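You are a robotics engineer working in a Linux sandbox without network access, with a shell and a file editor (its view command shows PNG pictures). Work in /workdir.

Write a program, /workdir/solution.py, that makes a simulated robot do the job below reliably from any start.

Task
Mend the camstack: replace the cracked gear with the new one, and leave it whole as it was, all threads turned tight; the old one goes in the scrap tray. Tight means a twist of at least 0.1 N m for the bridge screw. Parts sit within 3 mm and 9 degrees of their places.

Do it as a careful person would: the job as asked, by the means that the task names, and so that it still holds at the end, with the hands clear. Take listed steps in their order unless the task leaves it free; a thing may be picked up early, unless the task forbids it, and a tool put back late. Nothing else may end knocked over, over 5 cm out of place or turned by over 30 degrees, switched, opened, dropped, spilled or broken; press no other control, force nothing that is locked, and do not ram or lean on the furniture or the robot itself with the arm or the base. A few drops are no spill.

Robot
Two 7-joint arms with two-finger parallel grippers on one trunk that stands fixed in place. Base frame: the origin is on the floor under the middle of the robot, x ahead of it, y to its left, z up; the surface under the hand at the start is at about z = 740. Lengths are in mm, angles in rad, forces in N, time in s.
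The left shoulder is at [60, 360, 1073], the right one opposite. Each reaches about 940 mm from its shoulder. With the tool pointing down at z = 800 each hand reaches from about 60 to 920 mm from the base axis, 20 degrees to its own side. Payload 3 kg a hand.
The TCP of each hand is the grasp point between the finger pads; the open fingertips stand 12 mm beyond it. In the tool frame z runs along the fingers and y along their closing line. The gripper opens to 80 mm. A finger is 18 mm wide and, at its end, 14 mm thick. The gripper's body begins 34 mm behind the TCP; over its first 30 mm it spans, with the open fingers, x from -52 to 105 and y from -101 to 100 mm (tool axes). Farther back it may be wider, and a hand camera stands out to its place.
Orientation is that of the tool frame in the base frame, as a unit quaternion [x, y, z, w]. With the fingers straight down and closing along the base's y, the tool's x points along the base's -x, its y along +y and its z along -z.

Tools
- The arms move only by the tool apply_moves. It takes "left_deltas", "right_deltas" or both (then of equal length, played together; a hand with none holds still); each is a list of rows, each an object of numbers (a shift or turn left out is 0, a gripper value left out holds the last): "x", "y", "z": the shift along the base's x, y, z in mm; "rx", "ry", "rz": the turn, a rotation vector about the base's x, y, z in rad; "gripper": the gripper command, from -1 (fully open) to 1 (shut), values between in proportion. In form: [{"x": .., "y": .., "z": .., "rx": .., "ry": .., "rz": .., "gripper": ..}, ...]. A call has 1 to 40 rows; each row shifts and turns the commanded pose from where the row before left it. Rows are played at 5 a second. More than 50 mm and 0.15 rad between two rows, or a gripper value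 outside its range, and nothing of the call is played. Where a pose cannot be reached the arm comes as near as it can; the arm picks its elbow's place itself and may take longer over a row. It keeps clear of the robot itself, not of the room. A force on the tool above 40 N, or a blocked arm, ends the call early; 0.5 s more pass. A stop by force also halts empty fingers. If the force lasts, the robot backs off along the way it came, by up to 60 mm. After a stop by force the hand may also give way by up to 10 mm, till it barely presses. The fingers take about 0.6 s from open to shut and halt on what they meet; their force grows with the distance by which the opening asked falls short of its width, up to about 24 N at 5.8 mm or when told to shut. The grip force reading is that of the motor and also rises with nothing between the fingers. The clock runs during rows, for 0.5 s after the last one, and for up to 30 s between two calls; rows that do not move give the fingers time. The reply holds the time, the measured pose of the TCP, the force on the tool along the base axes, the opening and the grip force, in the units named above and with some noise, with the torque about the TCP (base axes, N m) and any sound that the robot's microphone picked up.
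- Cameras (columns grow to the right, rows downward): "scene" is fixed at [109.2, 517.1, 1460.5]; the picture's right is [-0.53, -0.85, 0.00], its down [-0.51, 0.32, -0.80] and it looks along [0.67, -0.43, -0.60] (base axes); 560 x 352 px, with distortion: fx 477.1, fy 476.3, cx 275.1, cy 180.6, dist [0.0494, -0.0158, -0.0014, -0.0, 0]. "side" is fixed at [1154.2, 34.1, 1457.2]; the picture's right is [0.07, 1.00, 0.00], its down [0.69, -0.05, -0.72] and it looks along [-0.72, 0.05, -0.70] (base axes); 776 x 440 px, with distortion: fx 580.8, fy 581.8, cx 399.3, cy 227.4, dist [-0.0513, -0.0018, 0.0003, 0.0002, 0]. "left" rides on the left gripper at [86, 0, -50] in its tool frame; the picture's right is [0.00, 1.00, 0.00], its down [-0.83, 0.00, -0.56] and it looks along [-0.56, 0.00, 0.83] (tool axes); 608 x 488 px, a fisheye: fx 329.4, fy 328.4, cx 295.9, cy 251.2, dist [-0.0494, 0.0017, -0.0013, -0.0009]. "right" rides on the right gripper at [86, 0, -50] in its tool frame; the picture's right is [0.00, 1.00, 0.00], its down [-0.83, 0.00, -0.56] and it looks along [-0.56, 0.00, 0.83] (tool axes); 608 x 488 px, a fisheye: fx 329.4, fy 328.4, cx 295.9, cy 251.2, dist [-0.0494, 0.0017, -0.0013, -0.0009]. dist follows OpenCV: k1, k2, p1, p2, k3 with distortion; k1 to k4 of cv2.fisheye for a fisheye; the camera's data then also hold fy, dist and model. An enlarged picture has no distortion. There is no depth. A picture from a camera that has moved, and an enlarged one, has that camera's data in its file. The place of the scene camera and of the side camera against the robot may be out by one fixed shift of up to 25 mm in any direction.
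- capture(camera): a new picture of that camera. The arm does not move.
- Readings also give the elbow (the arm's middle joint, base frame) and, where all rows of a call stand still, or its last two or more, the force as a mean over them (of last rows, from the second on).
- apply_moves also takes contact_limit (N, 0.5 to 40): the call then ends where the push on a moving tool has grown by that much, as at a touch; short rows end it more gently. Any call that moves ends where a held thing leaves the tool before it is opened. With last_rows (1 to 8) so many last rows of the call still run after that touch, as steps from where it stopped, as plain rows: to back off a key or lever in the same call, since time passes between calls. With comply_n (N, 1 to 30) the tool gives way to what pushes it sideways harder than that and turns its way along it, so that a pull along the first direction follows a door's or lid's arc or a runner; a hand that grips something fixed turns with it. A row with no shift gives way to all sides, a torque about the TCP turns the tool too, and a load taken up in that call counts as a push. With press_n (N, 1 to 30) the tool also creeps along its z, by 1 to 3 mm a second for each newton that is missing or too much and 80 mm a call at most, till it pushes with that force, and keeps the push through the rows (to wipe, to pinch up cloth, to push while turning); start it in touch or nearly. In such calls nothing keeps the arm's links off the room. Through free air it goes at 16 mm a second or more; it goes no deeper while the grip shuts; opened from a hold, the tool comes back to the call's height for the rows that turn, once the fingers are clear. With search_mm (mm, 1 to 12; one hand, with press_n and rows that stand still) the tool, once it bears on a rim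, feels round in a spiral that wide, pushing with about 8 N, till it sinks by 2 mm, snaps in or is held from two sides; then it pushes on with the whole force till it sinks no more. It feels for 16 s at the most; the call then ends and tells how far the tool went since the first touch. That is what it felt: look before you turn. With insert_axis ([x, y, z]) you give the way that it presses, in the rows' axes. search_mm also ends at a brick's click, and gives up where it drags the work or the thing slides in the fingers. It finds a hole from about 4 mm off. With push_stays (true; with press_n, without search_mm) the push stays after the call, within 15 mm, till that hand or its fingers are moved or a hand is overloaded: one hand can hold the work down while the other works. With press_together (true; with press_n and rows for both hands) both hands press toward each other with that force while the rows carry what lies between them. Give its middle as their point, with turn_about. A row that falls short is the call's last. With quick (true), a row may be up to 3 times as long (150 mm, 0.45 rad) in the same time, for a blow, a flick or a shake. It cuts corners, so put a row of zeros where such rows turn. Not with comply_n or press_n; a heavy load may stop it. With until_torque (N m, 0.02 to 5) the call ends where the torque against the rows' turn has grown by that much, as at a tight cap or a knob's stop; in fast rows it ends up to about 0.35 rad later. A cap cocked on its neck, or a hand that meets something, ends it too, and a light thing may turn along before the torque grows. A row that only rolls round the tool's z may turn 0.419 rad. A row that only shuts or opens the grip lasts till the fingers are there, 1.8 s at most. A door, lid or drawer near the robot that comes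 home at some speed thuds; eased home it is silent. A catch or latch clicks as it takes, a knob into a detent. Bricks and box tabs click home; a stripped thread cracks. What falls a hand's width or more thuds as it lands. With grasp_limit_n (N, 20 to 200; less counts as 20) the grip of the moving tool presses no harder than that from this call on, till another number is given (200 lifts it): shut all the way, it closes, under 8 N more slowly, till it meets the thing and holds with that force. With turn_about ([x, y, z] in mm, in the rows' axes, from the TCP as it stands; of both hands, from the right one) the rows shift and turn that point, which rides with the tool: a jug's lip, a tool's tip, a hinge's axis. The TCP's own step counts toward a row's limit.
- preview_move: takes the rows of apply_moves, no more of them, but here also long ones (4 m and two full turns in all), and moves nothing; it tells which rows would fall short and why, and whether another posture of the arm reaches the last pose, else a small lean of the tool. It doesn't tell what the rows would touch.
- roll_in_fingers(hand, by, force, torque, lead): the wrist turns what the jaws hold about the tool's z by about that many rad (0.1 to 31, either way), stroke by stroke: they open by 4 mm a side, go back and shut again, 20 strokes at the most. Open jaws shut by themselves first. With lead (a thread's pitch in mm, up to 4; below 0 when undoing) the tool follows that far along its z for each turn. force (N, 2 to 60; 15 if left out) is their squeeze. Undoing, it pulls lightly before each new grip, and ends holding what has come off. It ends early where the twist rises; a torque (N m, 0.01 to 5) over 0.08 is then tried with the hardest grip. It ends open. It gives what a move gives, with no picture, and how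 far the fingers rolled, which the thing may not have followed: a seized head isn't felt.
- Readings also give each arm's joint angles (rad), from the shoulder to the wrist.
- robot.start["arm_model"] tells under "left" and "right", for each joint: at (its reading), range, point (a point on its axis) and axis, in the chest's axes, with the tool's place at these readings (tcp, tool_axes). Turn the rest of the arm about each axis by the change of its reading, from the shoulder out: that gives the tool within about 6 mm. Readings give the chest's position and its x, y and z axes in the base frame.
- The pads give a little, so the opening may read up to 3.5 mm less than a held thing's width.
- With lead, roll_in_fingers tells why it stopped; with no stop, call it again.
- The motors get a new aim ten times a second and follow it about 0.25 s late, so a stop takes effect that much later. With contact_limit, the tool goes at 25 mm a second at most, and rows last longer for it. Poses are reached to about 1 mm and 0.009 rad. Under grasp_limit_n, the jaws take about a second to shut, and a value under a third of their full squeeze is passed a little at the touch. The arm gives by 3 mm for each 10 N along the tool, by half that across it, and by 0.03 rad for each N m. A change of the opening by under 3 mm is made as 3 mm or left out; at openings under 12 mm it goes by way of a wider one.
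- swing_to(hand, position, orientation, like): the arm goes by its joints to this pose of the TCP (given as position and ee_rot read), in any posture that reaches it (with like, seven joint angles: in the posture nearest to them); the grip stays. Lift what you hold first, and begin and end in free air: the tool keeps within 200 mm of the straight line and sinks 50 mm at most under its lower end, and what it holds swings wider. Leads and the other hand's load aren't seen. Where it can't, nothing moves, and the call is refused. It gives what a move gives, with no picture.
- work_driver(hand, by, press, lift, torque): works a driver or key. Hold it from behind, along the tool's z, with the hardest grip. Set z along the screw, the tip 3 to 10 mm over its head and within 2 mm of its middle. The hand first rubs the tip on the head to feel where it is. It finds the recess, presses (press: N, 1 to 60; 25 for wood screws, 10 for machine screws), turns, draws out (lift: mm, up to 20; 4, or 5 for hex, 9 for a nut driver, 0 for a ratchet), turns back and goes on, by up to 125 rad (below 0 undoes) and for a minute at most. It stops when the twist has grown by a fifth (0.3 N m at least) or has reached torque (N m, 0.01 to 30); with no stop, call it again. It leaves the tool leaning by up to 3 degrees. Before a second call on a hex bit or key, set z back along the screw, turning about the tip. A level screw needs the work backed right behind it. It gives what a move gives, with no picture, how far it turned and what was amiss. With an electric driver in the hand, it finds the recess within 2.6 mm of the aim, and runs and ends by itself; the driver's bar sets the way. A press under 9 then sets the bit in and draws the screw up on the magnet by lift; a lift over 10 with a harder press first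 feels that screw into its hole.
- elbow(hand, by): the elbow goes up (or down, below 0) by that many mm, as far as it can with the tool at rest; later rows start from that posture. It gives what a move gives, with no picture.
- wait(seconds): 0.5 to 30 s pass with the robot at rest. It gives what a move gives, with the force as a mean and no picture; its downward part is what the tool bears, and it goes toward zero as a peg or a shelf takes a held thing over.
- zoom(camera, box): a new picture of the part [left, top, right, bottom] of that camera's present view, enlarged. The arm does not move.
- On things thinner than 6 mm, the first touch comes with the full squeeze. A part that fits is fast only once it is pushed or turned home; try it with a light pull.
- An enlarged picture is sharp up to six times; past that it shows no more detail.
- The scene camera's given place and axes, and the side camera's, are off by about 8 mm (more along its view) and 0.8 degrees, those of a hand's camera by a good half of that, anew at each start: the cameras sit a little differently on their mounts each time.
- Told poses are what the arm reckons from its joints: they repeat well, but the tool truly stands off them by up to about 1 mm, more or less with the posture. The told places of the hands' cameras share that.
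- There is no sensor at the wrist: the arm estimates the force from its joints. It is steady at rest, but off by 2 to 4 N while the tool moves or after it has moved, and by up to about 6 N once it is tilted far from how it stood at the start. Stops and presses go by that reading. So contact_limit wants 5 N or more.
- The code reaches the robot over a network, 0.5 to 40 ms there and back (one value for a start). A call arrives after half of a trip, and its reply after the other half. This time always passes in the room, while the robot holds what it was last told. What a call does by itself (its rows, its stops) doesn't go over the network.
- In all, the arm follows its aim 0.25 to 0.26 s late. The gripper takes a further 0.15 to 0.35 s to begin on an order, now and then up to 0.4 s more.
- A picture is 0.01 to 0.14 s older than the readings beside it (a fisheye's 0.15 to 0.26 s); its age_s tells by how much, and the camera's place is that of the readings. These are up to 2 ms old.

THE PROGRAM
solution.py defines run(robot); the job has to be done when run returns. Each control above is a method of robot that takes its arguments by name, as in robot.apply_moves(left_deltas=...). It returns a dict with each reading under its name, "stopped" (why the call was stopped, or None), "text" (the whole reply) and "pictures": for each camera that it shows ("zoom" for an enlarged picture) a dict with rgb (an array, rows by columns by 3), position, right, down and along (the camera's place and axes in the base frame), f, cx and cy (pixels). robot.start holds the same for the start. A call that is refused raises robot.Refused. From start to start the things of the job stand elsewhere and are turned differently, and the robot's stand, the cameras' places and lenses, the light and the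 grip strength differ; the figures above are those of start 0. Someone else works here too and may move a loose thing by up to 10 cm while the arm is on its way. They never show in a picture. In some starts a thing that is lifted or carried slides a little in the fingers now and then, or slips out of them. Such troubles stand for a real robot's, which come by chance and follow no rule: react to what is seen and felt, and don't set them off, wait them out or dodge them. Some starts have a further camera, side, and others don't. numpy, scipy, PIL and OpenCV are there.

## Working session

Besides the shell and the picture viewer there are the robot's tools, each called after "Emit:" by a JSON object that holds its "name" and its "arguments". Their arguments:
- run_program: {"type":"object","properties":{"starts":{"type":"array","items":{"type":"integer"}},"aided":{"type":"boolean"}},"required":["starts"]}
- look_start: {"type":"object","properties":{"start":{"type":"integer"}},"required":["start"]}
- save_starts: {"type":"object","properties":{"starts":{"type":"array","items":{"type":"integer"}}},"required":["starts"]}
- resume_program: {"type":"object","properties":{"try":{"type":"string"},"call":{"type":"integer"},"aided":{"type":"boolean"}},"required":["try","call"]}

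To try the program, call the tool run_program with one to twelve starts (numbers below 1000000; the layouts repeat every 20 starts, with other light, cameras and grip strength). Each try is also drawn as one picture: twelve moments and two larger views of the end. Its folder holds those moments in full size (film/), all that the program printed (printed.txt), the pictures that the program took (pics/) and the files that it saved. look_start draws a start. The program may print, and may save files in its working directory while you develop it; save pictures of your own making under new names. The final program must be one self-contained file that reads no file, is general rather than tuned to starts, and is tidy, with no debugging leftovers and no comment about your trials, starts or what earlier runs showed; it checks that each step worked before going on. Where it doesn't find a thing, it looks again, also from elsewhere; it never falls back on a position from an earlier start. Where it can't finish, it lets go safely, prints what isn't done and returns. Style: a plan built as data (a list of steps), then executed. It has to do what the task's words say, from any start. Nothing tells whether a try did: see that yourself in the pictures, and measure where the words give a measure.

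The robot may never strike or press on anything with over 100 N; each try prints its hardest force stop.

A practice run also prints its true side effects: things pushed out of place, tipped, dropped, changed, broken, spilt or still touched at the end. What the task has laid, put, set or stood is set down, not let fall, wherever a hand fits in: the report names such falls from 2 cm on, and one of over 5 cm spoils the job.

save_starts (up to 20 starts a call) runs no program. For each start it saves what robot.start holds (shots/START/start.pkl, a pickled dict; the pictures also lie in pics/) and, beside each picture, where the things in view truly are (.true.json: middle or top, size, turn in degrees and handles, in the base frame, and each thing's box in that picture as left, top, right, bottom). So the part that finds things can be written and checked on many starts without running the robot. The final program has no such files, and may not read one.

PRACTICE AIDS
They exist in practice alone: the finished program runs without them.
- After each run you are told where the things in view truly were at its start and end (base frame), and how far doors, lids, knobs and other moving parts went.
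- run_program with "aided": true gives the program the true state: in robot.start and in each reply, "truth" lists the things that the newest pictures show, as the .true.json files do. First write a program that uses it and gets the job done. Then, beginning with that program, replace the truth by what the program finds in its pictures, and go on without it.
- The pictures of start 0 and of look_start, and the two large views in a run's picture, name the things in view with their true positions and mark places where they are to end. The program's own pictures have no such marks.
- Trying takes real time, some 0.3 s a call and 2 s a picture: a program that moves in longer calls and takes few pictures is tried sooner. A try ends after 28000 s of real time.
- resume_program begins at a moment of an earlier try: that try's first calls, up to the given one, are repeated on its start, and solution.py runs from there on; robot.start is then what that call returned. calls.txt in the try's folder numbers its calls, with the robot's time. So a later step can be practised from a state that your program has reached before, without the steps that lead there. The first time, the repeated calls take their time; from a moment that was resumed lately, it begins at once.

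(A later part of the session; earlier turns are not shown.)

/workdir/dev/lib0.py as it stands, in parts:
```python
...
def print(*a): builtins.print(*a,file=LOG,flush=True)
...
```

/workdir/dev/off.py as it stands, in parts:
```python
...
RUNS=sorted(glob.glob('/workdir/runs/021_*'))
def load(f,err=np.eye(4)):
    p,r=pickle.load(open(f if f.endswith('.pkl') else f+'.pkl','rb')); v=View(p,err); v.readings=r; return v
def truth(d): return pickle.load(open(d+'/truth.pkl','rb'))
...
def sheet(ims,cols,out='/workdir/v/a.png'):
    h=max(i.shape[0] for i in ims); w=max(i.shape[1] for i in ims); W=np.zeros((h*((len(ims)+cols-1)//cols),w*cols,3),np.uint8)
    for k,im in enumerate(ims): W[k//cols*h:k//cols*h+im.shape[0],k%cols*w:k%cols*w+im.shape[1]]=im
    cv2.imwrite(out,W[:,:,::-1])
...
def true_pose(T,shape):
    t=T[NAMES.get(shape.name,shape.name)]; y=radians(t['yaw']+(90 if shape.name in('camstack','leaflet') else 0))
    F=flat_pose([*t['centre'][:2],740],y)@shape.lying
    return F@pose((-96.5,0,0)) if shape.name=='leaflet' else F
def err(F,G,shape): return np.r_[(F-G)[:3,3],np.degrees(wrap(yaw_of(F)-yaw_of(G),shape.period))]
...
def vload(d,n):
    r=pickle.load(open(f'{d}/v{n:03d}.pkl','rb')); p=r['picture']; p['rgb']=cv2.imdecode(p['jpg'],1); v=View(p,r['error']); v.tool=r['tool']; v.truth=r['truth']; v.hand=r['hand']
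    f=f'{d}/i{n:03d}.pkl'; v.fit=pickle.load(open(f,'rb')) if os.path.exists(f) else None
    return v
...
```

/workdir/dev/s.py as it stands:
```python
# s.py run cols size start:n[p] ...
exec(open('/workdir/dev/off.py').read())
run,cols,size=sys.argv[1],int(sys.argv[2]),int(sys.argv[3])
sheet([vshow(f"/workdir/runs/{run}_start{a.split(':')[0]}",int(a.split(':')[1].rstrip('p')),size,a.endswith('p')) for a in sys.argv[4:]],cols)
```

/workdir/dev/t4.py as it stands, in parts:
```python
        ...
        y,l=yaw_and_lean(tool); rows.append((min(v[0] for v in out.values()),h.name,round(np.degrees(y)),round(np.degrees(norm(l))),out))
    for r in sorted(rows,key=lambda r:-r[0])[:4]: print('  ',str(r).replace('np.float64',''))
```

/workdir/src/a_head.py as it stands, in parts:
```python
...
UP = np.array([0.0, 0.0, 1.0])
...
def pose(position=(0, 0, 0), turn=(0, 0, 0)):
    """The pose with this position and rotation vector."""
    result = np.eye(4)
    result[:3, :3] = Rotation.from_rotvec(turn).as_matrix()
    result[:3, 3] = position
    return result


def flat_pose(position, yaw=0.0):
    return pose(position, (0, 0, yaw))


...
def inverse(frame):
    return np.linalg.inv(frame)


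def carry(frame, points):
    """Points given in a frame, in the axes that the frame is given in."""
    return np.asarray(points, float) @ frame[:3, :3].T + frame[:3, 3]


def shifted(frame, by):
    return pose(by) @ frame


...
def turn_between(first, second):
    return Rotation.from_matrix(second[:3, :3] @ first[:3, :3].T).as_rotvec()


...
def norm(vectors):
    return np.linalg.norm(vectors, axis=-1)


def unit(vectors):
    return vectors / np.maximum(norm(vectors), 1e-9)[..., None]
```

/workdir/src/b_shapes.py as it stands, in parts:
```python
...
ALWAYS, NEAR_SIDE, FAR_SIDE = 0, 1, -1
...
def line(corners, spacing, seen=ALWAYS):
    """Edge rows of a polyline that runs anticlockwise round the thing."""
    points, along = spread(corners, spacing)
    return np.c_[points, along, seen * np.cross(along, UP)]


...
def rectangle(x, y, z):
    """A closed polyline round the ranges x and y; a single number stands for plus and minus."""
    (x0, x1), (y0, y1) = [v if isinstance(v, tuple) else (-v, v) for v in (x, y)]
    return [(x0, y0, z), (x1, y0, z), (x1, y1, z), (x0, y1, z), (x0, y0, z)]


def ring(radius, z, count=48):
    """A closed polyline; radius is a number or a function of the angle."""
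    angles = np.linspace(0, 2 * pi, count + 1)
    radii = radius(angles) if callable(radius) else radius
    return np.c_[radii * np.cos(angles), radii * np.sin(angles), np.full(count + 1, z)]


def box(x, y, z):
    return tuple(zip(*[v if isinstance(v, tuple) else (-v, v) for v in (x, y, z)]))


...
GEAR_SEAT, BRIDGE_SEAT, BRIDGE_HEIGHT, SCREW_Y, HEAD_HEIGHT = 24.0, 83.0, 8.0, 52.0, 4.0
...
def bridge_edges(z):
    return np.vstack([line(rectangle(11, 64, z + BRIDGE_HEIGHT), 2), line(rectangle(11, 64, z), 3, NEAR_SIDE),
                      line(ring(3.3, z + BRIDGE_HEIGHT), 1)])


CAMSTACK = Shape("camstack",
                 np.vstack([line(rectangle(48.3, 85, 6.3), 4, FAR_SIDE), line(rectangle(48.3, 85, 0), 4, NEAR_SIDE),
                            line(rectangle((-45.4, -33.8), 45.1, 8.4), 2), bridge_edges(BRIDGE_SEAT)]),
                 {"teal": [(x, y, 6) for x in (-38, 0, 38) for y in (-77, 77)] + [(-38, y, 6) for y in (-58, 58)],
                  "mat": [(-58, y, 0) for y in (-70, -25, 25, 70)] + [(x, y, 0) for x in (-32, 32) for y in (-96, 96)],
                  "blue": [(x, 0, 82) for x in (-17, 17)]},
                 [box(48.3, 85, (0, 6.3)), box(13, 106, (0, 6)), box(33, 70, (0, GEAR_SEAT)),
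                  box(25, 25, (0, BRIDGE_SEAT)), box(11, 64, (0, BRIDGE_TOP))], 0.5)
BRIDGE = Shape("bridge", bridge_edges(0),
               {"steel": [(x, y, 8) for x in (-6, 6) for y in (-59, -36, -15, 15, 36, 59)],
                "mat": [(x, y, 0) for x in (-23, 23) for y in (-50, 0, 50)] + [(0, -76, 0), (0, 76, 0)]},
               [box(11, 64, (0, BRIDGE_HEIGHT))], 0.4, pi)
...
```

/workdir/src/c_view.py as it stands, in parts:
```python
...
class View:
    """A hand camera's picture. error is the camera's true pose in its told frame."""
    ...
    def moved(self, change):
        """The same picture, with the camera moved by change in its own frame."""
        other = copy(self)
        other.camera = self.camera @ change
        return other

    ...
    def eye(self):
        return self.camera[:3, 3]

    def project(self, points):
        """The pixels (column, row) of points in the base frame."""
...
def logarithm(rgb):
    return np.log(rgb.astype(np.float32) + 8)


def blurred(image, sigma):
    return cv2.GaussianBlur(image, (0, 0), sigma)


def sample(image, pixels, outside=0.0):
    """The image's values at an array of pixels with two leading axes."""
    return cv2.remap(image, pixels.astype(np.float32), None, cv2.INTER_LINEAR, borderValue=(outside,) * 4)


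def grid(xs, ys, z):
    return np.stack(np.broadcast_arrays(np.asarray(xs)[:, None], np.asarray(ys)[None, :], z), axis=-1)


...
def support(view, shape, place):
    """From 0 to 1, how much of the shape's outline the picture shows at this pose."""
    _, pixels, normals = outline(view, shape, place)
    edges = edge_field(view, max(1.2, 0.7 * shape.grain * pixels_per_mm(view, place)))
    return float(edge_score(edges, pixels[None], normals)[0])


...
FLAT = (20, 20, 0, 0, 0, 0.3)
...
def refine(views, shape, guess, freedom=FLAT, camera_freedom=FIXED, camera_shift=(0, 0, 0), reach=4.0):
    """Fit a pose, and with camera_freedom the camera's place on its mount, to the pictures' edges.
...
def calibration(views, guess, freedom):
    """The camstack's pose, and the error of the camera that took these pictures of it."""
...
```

View /workdir/v/a.png

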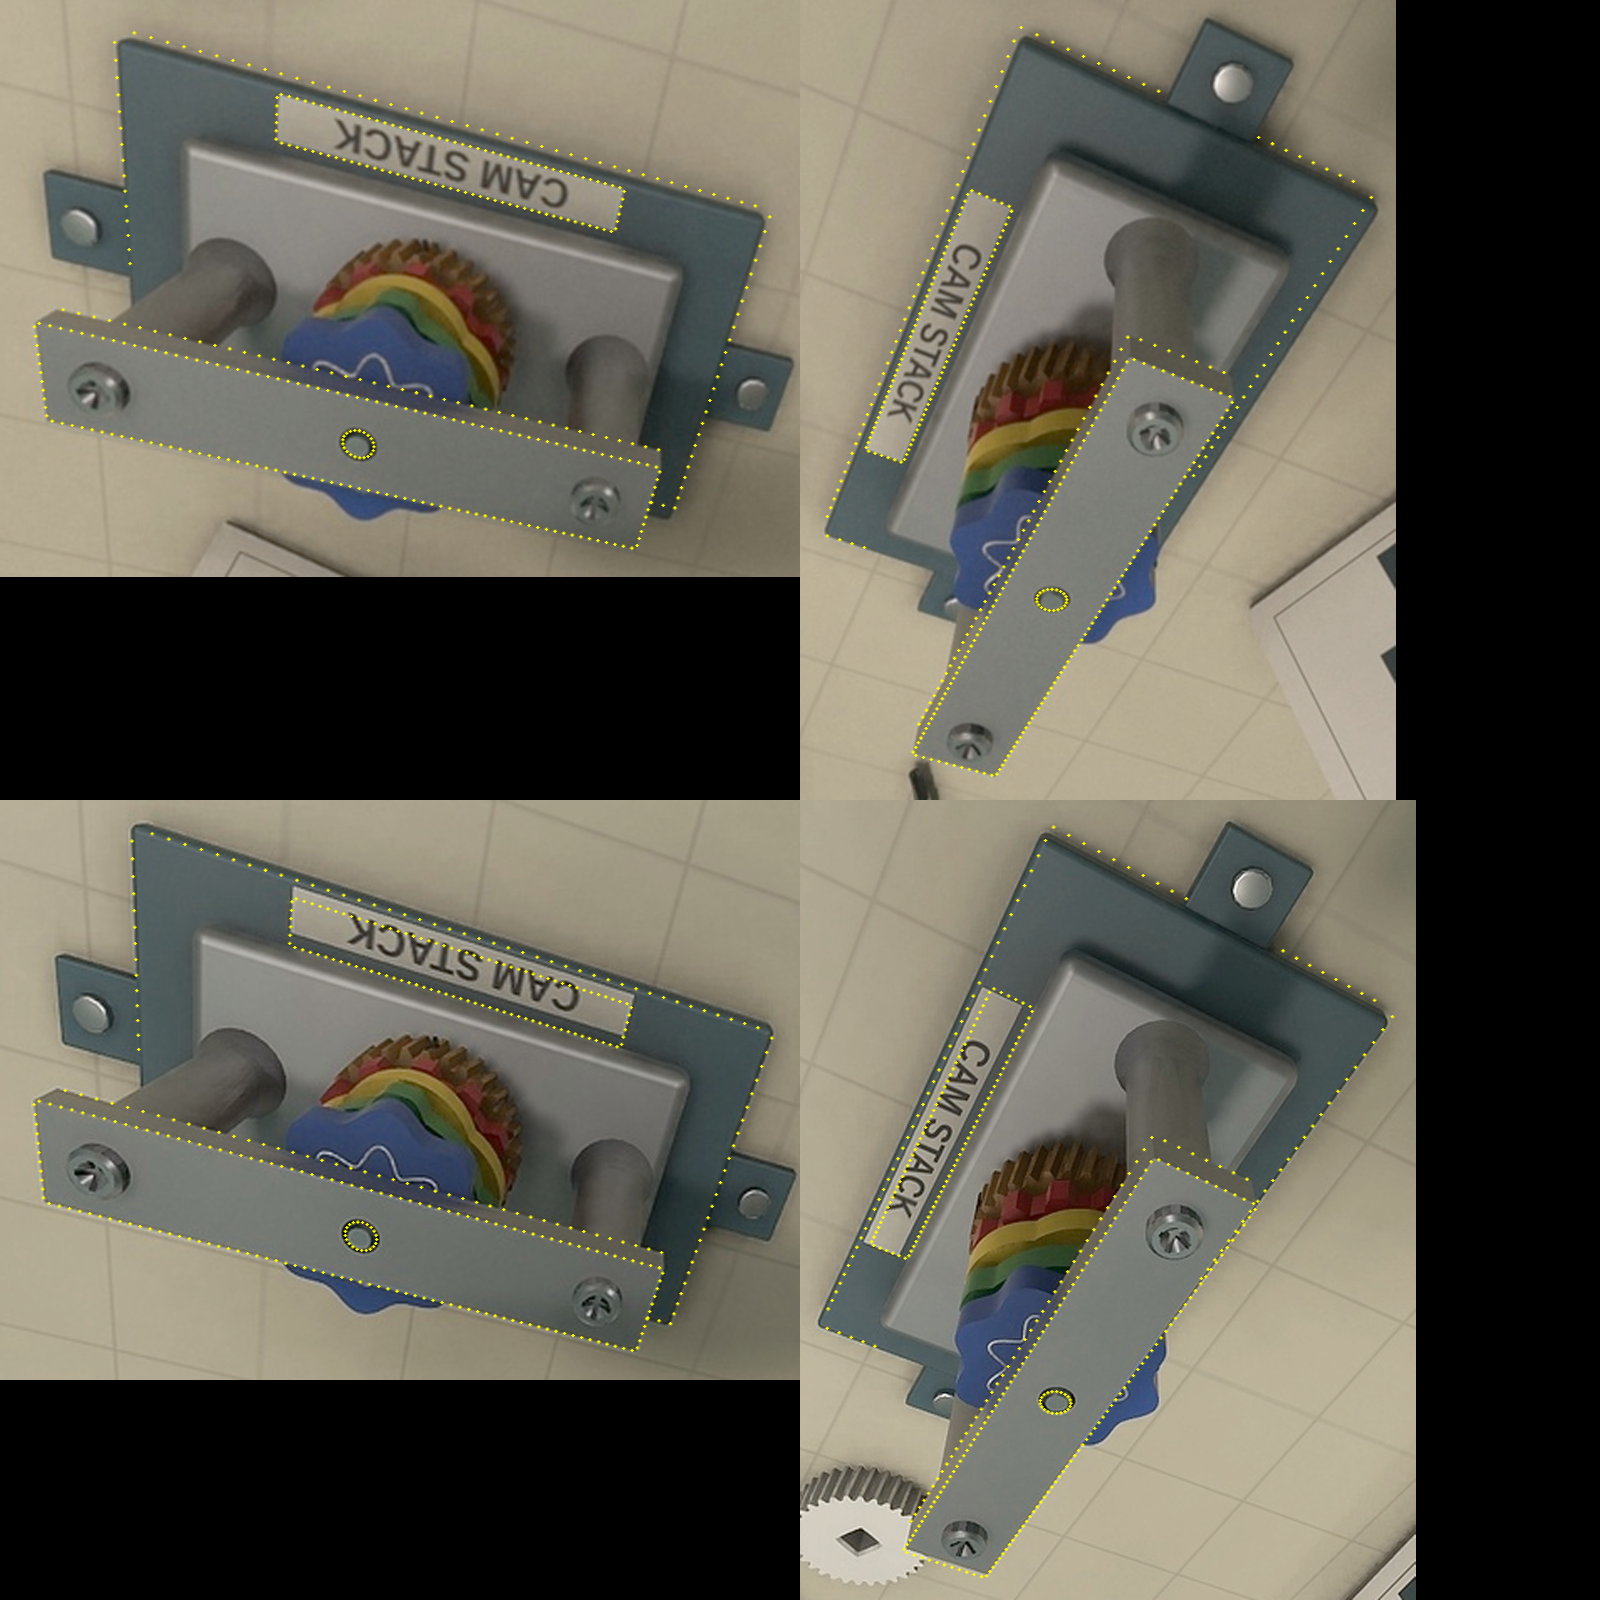

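```bash
cd /workdir; ls runs/021_start8; cat > dev/t7.py <<'E'
exec(open('/workdir/dev/off.py').read())
C=pickle.load(open('/workdir/v/cal.pkl','rb')); out={}
def sets():
    for n in (2,12,3,4):
        d=f'/workdir/runs/023_start{n}'; V=[vload(d,k) for k in (3,4,5,6)]
        E=[vload(d,k) for k in range(10,13)]; E=[v for v in E if v.hand=='left'][-1]
        yield d,V,{t['name']:t for t in V[0].truth},inverse(E.told)@E.camera
    for d in RUNS: yield d,[load(f'{d}/cl{k}') for k in range(3)],truth(d),C[d][1]
MT=np.array([[0,1,0],[-0.83,0,-0.56],[-0.56,0,0.83]])
for d,V,T,e in sets():
    G=shifted(true_pose(T,CAMSTACK),UP*83)
    p,ch=refine([v.moved(e) for v in V],BRIDGE,G,(5,5,0,0,0,.02),(5,5,5,0,0,0),reach=6); e1=e@ch
    e2=pose(e1[:3,3]+np.cross(turn_between(np.eye(4),e1),[0,0,170]))
    p2,ch=refine([v.moved(e2) for v in V],BRIDGE,G,(5,5,0,0,0,.02),(5,5,5,0,0,0),reach=6); e2=e2@ch
    p3,ch=refine([v.moved(e2) for v in V],BRIDGE,p2,(5,5,0,0,0,.02),(5,5,5,.002,.002,.002),reach=3); e3=e2@ch
    print(d[-11:],'| norot',err(p2,G,BRIDGE)[[0,1,3]],MT.T@e2[:3,3],[round(support(v.moved(e2),BRIDGE,p2),2) for v in V],'| rot',err(p3,G,BRIDGE)[[0,1,3]],MT.T@e3[:3,3],np.degrees(MT.T@turn_between(np.eye(4),e3)),[round(support(v.moved(e3),BRIDGE,p3),2) for v in V])
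    out[d]=([dict(v.picture) for v in V],G,p3,e3)
pickle.dump(out,open('/workdir/v/cal2.pkl','wb'))
E
python3 dev/t7.py
```

```text
calls.txt
cl0.pkl
cl08.png
cl1.pkl
cl18.png
cl2.pkl
cl28.png
cr0.pkl
cr08.png
cr1.pkl
cr18.png
driver.pkl
driver8.png
film
film.png
gear.pkl
gear8.png
pics
printed.txt
sl.pkl
sl8.png
solution.py
sr.pkl
sr8.png
tray.pkl
tray8.png
truth.pkl
/023_start2 | norot [-0.09  0.17 -0.03] [ 7.44 -2.06 -4.06] [0.83, 0.66, 0.75, 0.74] | rot [-0.43  0.17 -0.36] [ 6.53 -1.11 -3.24] [0.1  0.12 0.31] [0.82, 0.64, 0.71, 0.73]
023_start12 | norot [-0.59 -0.97 -0.03] [-2.91 -0.7   2.31] [0.81, 0.69, 0.8, 0.73] | rot [-0.89 -1.16 -0.3 ] [-4.12  0.49  1.94] [0.22 0.39 0.35] [0.81, 0.7, 0.78, 0.73]
/023_start3 | norot [0.7  0.01 0.39] [2.17 0.36 6.09] [0.79, 0.61, 0.78, 0.73] | rot [-0.03 -0.03 -0.26] [1.33 0.22 7.35] [-0.33  0.06  0.58] [0.82, 0.67, 0.76, 0.72]
/023_start4 | norot [-0.25  0.2   0.34] [-6.7  -6.27  4.45] [0.84, 0.77, 0.66, 0.83] | rot [-0.41 -0.25  0.09] [-7.67 -4.55  4.5 ] [0.41 0.27 0.28] [0.81, 0.75, 0.77, 0.81]
021_start10 | norot [0.38 0.64 0.25] [-4.03 -1.    2.3 ] [0.83, 0.77, 0.81] | rot [0.37 0.62 0.19] [-3.39 -1.26  2.79] [-0.1  -0.26  0.01] [0.84, 0.76, 0.8]
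021_start11 | norot [-0.74 -0.35 -0.25] [-3.55 -1.24  4.03] [0.8, 0.81, 0.8] | rot [-0.73 -0.38 -0.21] [-3.93 -0.95  3.67] [0.11 0.17 0.  ] [0.81, 0.81, 0.8]
021_start13 | norot [-0.47  0.19 -0.26] [1.27 3.39 4.22] [0.79, 0.74, 0.81] | rot [-0.47  0.21 -0.24] [1.01 3.42 4.04] [ 0.01  0.11 -0.  ] [0.79, 0.74, 0.81]
021_start15 | norot [-0.13 -0.06 -0.25] [-0.52 -2.22  3.63] [0.82, 0.76, 0.78] | rot [-0.13  0.01 -0.26] [-0.65 -2.34  3.34] [-0.04  0.09 -0.  ] [0.83, 0.77, 0.78]
021_start16 | norot [-0.68  1.11  0.28] [-5.25  0.19  2.56] [0.79, 0.79, 0.83] | rot [-0.68  1.1   0.26] [-5.11  0.04  2.66] [-0.05 -0.05 -0.  ] [0.79, 0.79, 0.82]
021_start21 | norot [-0.13  0.43 -0.2 ] [-8.04 -5.5   4.15] [0.81, 0.77, 0.81] | rot [-0.13  0.43 -0.22] [-8.08 -5.66  4.12] [-0.06  0.02  0.  ] [0.81, 0.77, 0.81]
021_start23 | norot [-0.12  0.78 -0.17] [-5.75  5.2   7.2 ] [0.76, 0.76, 0.8] | rot [-0.11  1.16 -0.16] [-6.61  5.17  6.78] [-0.02  0.32 -0.  ] [0.78, 0.77, 0.8]
021_start26 | norot [ 0.18 -0.32  0.3 ] [ 0.75  2.55 -6.74] [0.8, 0.75, 0.8] | rot [ 0.17 -0.33  0.28] [ 1.4   2.38 -6.15] [-0.06 -0.27 -0.01] [0.79, 0.75, 0.81]
021_start34 | norot [ 0.21 -1.15 -0.05] [3.39 1.61 0.89] [0.79, 0.77, 0.82] | rot [ 0.21 -1.3   0.01] [3.17 2.06 0.84] [ 0.17  0.07 -0.01] [0.79, 0.78, 0.82]
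021_start37 | norot [ 0.83 -0.38  0.12] [-7.96  1.58 13.4 ] [0.65, 0.28, 0.65] | rot [ 0.82 -0.3   0.16] [-8.32  1.5  13.01] [-0.03  0.18  0.  ] [0.67, 0.28, 0.64]
021_start39 | norot [ 0.22 -1.31  0.07] [-3.59  1.03 -2.74] [0.81, 0.81, 0.8] | rot [ 0.22 -1.32  0.09] [-3.5   1.22 -2.68] [ 0.07 -0.04 -0.  ] [0.82, 0.82, 0.8]
/021_start8 | norot [0.18 0.   0.09] [ 2.93 -1.79 -6.34] [0.84, 0.77, 0.79] | rot [ 0.18 -0.02  0.14] [ 2.91 -1.32 -6.28] [ 0.17 -0.01  0.  ] [0.84, 0.77, 0.79]
```

```bash
cd /workdir; cat > dev/t8.py <<'E'
exec(open('/workdir/dev/off.py').read())
C=pickle.load(open('/workdir/v/cal2.pkl','rb'))
# triangulate straight edges: for a grid of (offset,z) sum the edge strength over all views
data=[]
for d,(P,G,p,e) in C.items():
    if d.endswith('37'): continue
    for pic in P:
        v=View(pic,e); data.append((v,shifted(p,UP*-83),blurred(logarithm(v.rgb),1.0)))
def scan(axis,lo,hi,along,zs,side=None):
    us=np.arange(lo,hi,0.15); S=np.zeros((len(zs),len(us))); n=0
    for v,F,im in data:
        eye=carry(inverse(F),v.eye)
        if side is not None and np.sign(eye[axis]-(lo+hi)/2)*np.sign(lo+hi)!=side: continue
        n+=1
        for i,z in enumerate(zs):
            P=grid(us,along,z) if axis==0 else grid(along,us,z).transpose(1,0,2)
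            px=v.project(carry(F,P)); t=np.zeros(3); t[1-axis]=0.1; nr=unit(v.project(carry(F,P+t))-px)@[[0,1],[-1,0]]
            g=norm(np.nanmean(sample(im,px+nr,np.nan)-sample(im,px-nr,np.nan),axis=1)); S[i]+=np.nan_to_num(g)
    return S/max(n,1),us,n
zs=np.arange(-3,14,0.15); ims=[]
for name,a in (('x- near',(0,-56,-28,np.r_[-44:-40,40:44],zs,1)),('x- far',(0,-56,-28,np.r_[-44:-40,40:44],zs,-1)),('x+ near',(0,34,62,np.r_[-80:-70,70:80],zs,1)),('x+ far',(0,34,62,np.r_[-80:-70,70:80],zs,-1)),
    ('y+ near',(1,71,99,np.r_[-44:-20:2],zs,1)),('y+ far',(1,71,99,np.r_[-44:-20:2],zs,-1)),('y- far',(1,-99,-71,np.r_[-44:-20:2],zs,-1)),('label y+',(1,31,59,np.r_[-44:-37],zs)),('label y-',(1,-59,-31,np.r_[-44:-37],zs))):
    S,us,n=scan(*a); im=cv2.applyColorMap((255*S/max(S.max(),1e-6)).astype(np.uint8)[::-1],cv2.COLORMAP_INFERNO)[:,:,::-1]; im=cv2.resize(im,None,fx=2.6,fy=2.6).copy()
    from scipy.ndimage import maximum_filter
    pk=np.argwhere((S==maximum_filter(S,15))&(S>0.4*S.max()))
    print(name,n,[(round(us[j],1),round(zs[i],1),round(S[i,j],2)) for i,j in pk].__repr__().replace('np.float64',''))
    cv2.putText(im,name,(3,14),0,0.5,(0,255,255),1); ims.append(im)
sheet(ims,3)
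# radial profile of the bridge's middle hole
R=np.arange(1,6.5,0.15); A=np.linspace(0,2*pi,40); prof=0
for v,F,im in data: prof=prof+sample(im,v.project(carry(F,np.stack(np.broadcast_arrays(R[:,None]*np.cos(A),R[:,None]*np.sin(A),91),-1)))).mean((1,2))
print(np.c_[R,prof/len(data)].T)
E
python3 dev/t8.py 2>&1 | grep -v Warn
```

```text
x- near 34 [((-29.8), (-3.0), (0.29)), ((-49.9), (1.5), (0.5)), ((-36.2), (7.0), (0.68)), ((-47.6), (7.6), (0.63)), ((-50.2), (10.6), (0.44)), ((-33.8), (10.8), (0.35)), ((-31.3), (13.9), (0.39))]
x- far 15 [((-43.9), (-3.0), (0.18)), ((-38.0), (-3.0), (0.21)), ((-34.3), (-2.7), (0.13)), ((-41.6), (-2.0), (0.26)), ((-28.1), (-2.0), (0.2)), ((-29.8), (1.8), (0.26)), ((-50.9), (4.2), (0.24)), ((-36.1), (4.3), (0.16)), ((-48.2), (6.0), (0.28)), ((-34.3), (11.7), (0.11)), ((-50.8), (13.9), (0.18))]
x+ near 10 [((48.2), (0.3), (0.23)), ((51.2), (3.0), (0.34)), ((48.4), (3.9), (0.23)), ((50.3), (12.3), (0.35))]
x+ far 39 [((50.2), (6.1), (0.36)), ((48.2), (10.2), (0.35))]
y+ near 6 [((83.9), (-3.0), (0.4)), ((82.1), (0.3), (0.29)), ((85.6), (3.0), (0.39)), ((84.2), (8.1), (0.39)), ((85.9), (13.9), (0.35))]
y+ far 43 [((84.8), (7.0), (0.53))]
y- far 49 [((-84.9), (6.6), (0.4))]
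label y+ 49 [((47.8), (3.1), (0.21)), ((31.0), (8.4), (0.37)), ((45.1), (8.5), (0.51))]
label y- 49 [((-31.1), (5.2), (0.19)), ((-45.1), (8.4), (0.44))]
[[1.   1.15 1.3  1.45 1.6  1.75 1.9  2.05 2.2  2.35 2.5  2.65 2.8  2.95 3.1  3.25 3.4  3.55 3.7  3.85 4.   4.15 4.3  4.45 4.6  4.75 4.9  5.05 5.2  5.35 5.5  5.65 5.8  5.95 6.1  6.25 6.4 ]
 [4.52 4.51 4.49 4.46 4.43 4.39 4.34 4.28 4.21 4.14 4.06 3.98 3.9  3.84 3.79 3.77 3.78 3.83 3.9  3.99 4.09 4.19 4.27 4.34 4.39 4.43 4.45 4.47 4.48 4.48 4.48 4.49 4.49 4.49 4.49 4.49 4.49]]
```

View /workdir/v/a.png

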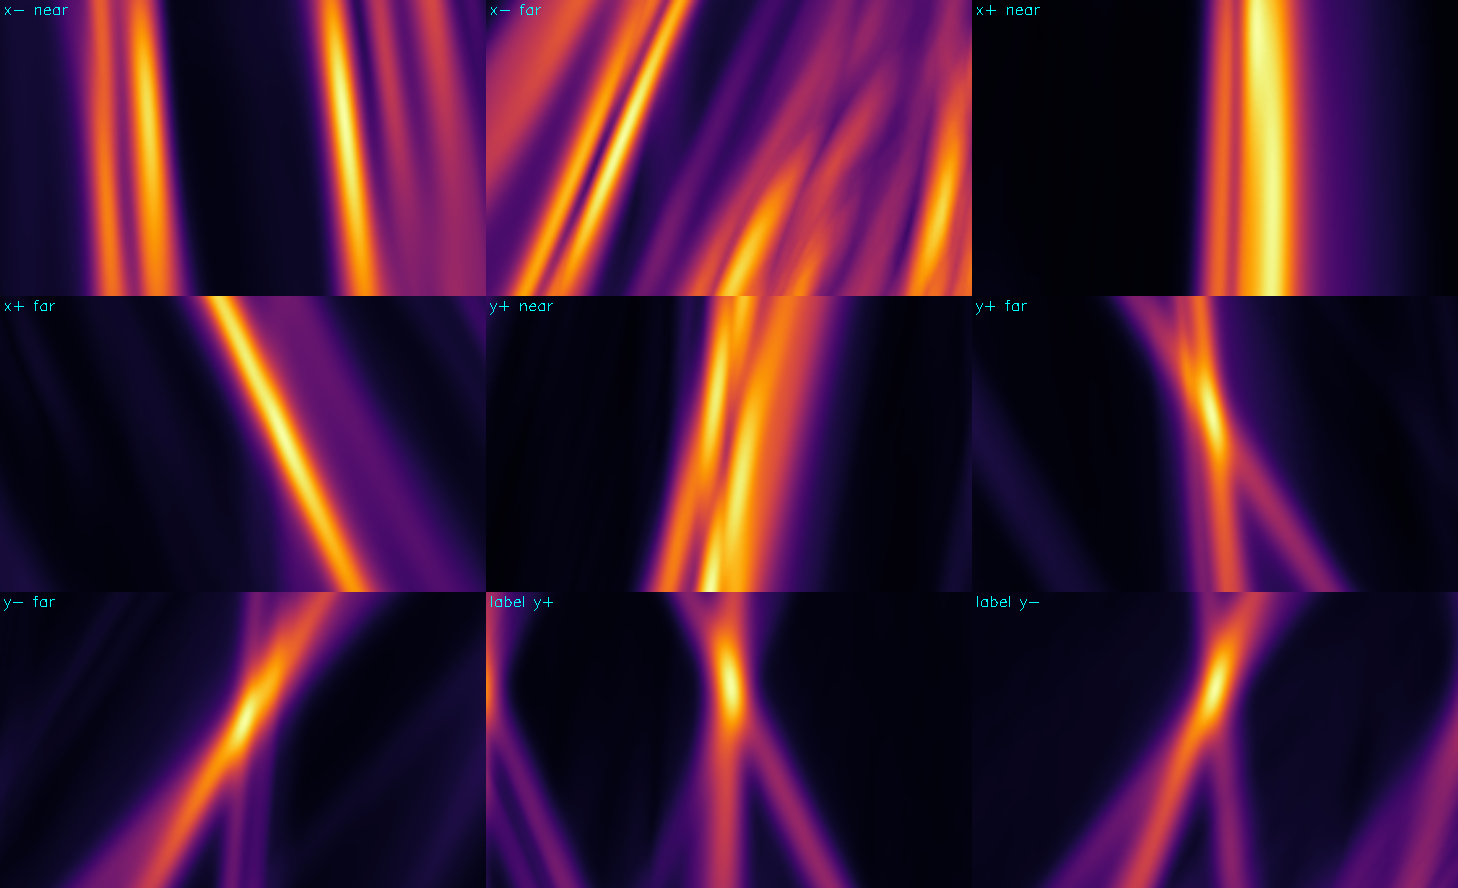

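```bash
cd /workdir; python3 - <<'E'
p='src/b_shapes.py'; s=open(p).read()
s=s.replace("line(ring(3.3, z + BRIDGE_HEIGHT), 1)","line(ring(4, z + BRIDGE_HEIGHT), 1)")
s=s.replace("""np.vstack([line(rectangle(48.3, 85, 6.3), 4, FAR_SIDE), line(rectangle(48.3, 85, 0), 4, NEAR_SIDE),
                            line(rectangle((-45.4, -33.8), 45.1, 8.4), 2), bridge_edges(BRIDGE_SEAT)]),""",
"""np.vstack([line(rectangle(50, 85, 6.6), 4, FAR_SIDE), line(rectangle(50, 85, 1.5), 4, NEAR_SIDE),
                            line(rectangle((-47.7, -36.3), 45.1, 8.4), 2), bridge_edges(BRIDGE_SEAT)]),""")
s=s.replace("[box(48.3, 85, (0, 6.3)), box(13, 106, (0, 6)), box(33, 70, (0, GEAR_SEAT)),","[box(50, 85, (0, 7)), box(13, 106, (0, 6)), box(33, 70, (0, GEAR_SEAT)),")
open(p,'w').write(s)
E
cat > dev/t9.py <<'E'
exec(open('/workdir/dev/off.py').read())
C=pickle.load(open('/workdir/v/cal2.pkl','rb'))
MT=np.array([[0,1,0],[-0.83,0,-0.56],[-0.56,0,0.83]])
rs=np.random.RandomState(0)
for d,(P,G,p,e) in C.items():
    V=[View(x) for x in P]; G0=shifted(G,UP*-83); g=G0@flat_pose((*rs.uniform(-8,8,2),0),0.01)
    p,e=calibration(V,g,FLAT)
    def o(p,e,sh,G): return f'{err(p,G,sh)[[0,1,3]]} {(MT.T@e[:3,3]).round(1)} {np.degrees(MT.T@turn_between(np.eye(4),e)).round(1)} s%.2f'%min(support(v.moved(e),sh,p) for v in V)
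    e2=pose(e[:3,3]+np.cross(turn_between(np.eye(4),e),[0,0,200]))
    p2,ch=refine([v.moved(e2) for v in V],CAMSTACK,p,FLAT,(5,5,5,0,0,0),reach=5); e2=e2@ch
    p3,ch=refine([v.moved(e2) for v in V],BRIDGE,shifted(p2,UP*83),FLAT,(5,5,5,0,0,0),reach=4); e3=e2@ch
    print(d[-9:],'A',o(p,e,CAMSTACK,G0),'B',o(p2,e2,CAMSTACK,G0),'C',o(p3,e3,BRIDGE,G))
E
python3 dev/t9.py
```

```text
23_start2 A [-0.3  -0.37 -0.26] [ 7.  -1.3 -3.7] [0.1 0.1 0.2] s0.78 B [-0.1  -0.24 -0.04] [ 7.4 -2.  -4. ] [0. 0. 0.] s0.79 C [-0.11 -0.34 -0.05] [ 7.4 -2.  -3.9] [0. 0. 0.] s0.68
3_start12 A [-0.76 -1.31 -0.3 ] [-4.   0.8  1.8] [0.3 0.4 0.4] s0.79 B [-0.39 -1.2   0.11] [-2.4 -0.6  1.5] [0. 0. 0.] s0.79 C [-0.63 -1.21 -0.02] [-2.8 -0.7  2.3] [0. 0. 0.] s0.71
23_start3 A [ 0.06 -0.31 -0.27] [1.5 1.  7.7] [-0.1 -0.   0.6] s0.77 B [ 0.59 -0.13  0.36] [1.6 0.5 7.3] [0. 0. 0.] s0.75 C [ 0.72 -0.05  0.38] [2.1 0.4 6.3] [0. 0. 0.] s0.67
23_start4 A [-0.71 -0.58 -0.1 ] [-7.6 -4.8  5.3] [0.2 0.1 0.5] s0.83 B [-0.26 -0.5   0.32] [-6.6 -6.3  4.5] [0. 0. 0.] s0.82 C [-0.27 -0.73  0.33] [-6.6 -6.4  4.3] [0. 0. 0.] s0.79
1_start10 A [0.36 0.52 0.24] [-3.1 -1.3  2.7] [-0.1 -0.3 -0. ] s0.87 B [0.35 0.5  0.22] [-4.3 -1.   2.8] [0. 0. 0.] s0.84 C [0.34 0.59 0.25] [-4.  -1.1  2.4] [0. 0. 0.] s0.83
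1_start11 A [-0.77 -0.56 -0.34] [-3.7  0.2  3.9] [0.5 0.1 0.2] s0.84 B [-0.8  -0.45 -0.23] [-3.5 -1.4  4.2] [0. 0. 0.] s0.85 C [-0.76 -0.46 -0.25] [-3.5 -1.3  4.1] [0. 0. 0.] s0.85
1_start13 A [-0.5  -0.25 -0.23] [1.2 3.6 3.2] [0.1 0.2 0. ] s0.82 B [-0.5  -0.22 -0.25] [2.  3.3 3.2] [0. 0. 0.] s0.83 C [-0.5  -0.24 -0.26] [1.7 3.3 3.7] [0. 0. 0.] s0.82
1_start15 A [-0.16 -0.43 -0.28] [-0.3 -1.7  2.2] [0.2 0.2 0.1] s0.85 B [-0.16 -0.52 -0.25] [ 0.3 -2.4  2.3] [0. 0. 0.] s0.86 C [-0.13 -0.63 -0.27] [ 0.1 -2.3  2.6] [0. 0. 0.] s0.84
1_start16 A [-0.7   1.05  0.21] [-4.9  1.2  2.5] [ 0.3 -0.1  0.2] s0.84 B [-0.75  1.2   0.31] [-5.2  0.   2.8] [0. 0. 0.] s0.84 C [-0.69  1.1   0.28] [-5.2  0.2  2.6] [0. 0. 0.] s0.83
1_start21 A [-0.11  0.39 -0.24] [-7.8 -5.2  4.1] [ 0.1 -0.1  0.1] s0.85 B [-0.13  0.4  -0.2 ] [-8.  -5.6  4.1] [0. 0. 0.] s0.84 C [-0.15  0.36 -0.2 ] [-8.  -5.5  4.2] [0. 0. 0.] s0.82
1_start23 A [-0.22  1.17 -0.13] [-7.   4.8  5. ] [-0.1  0.8 -0.1] s0.83 B [-0.16  1.15 -0.14] [-4.   5.3  4.5] [0. 0. 0.] s0.81 C [-0.17  1.01 -0.21] [-5.5  5.1  7. ] [0. 0. 0.] s0.81
1_start26 A [ 0.15 -0.49  0.32] [ 1.8  2.  -6. ] [-0.1 -0.4 -0.1] s0.82 B [ 0.18 -0.64  0.28] [ 0.2  2.6 -5.7] [0. 0. 0.] s0.81 C [ 0.14 -0.45  0.31] [ 0.8  2.5 -6.6] [0. 0. 0.] s0.79
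1_start34 A [ 0.2  -1.34 -0.06] [3.3 2.1 1. ] [0.2 0.  0.1] s0.87 B [ 0.18 -1.28 -0.04] [3.4 1.5 1. ] [0. 0. 0.] s0.85 C [ 0.2  -1.27 -0.05] [3.4 1.6 1. ] [0. 0. 0.] s0.84
1_start37 A [ 0.85 -0.51  0.16] [-6.9  1.  12.3] [0.4 0.5 0.2] s0.85 B [ 0.8  -0.53  0.13] [-5.  -0.5 12.4] [0. 0. 0.] s0.82 C [ 0.83 -0.46  0.17] [-5.9 -0.2 13.4] [0. 0. 0.] s0.81
1_start39 A [ 0.22 -1.1  -0.  ] [-3.3  2.3 -3.2] [ 0.4 -0.   0.2] s0.87 B [ 0.2  -1.11  0.09] [-3.6  0.9 -2.8] [0. 0. 0.] s0.86 C [ 0.23 -1.12  0.07] [-3.5  1.  -2.9] [0. 0. 0.] s0.84
21_start8 A [0.23 0.53 0.05] [ 3.5 -1.2 -7.8] [0.2 0.1 0.1] s0.87 B [0.2  0.59 0.08] [ 3.7 -1.9 -7.7] [0. 0. 0.] s0.87 C [0.2  0.6  0.09] [ 3.5 -1.8 -7.4] [0. 0. 0.] s0.84
```

```bash
cd /workdir; python3 dev/s.py 023 3 430 3:43 12:33 3:41 2:19 3:34 4:40
```

```text
(no output)
```

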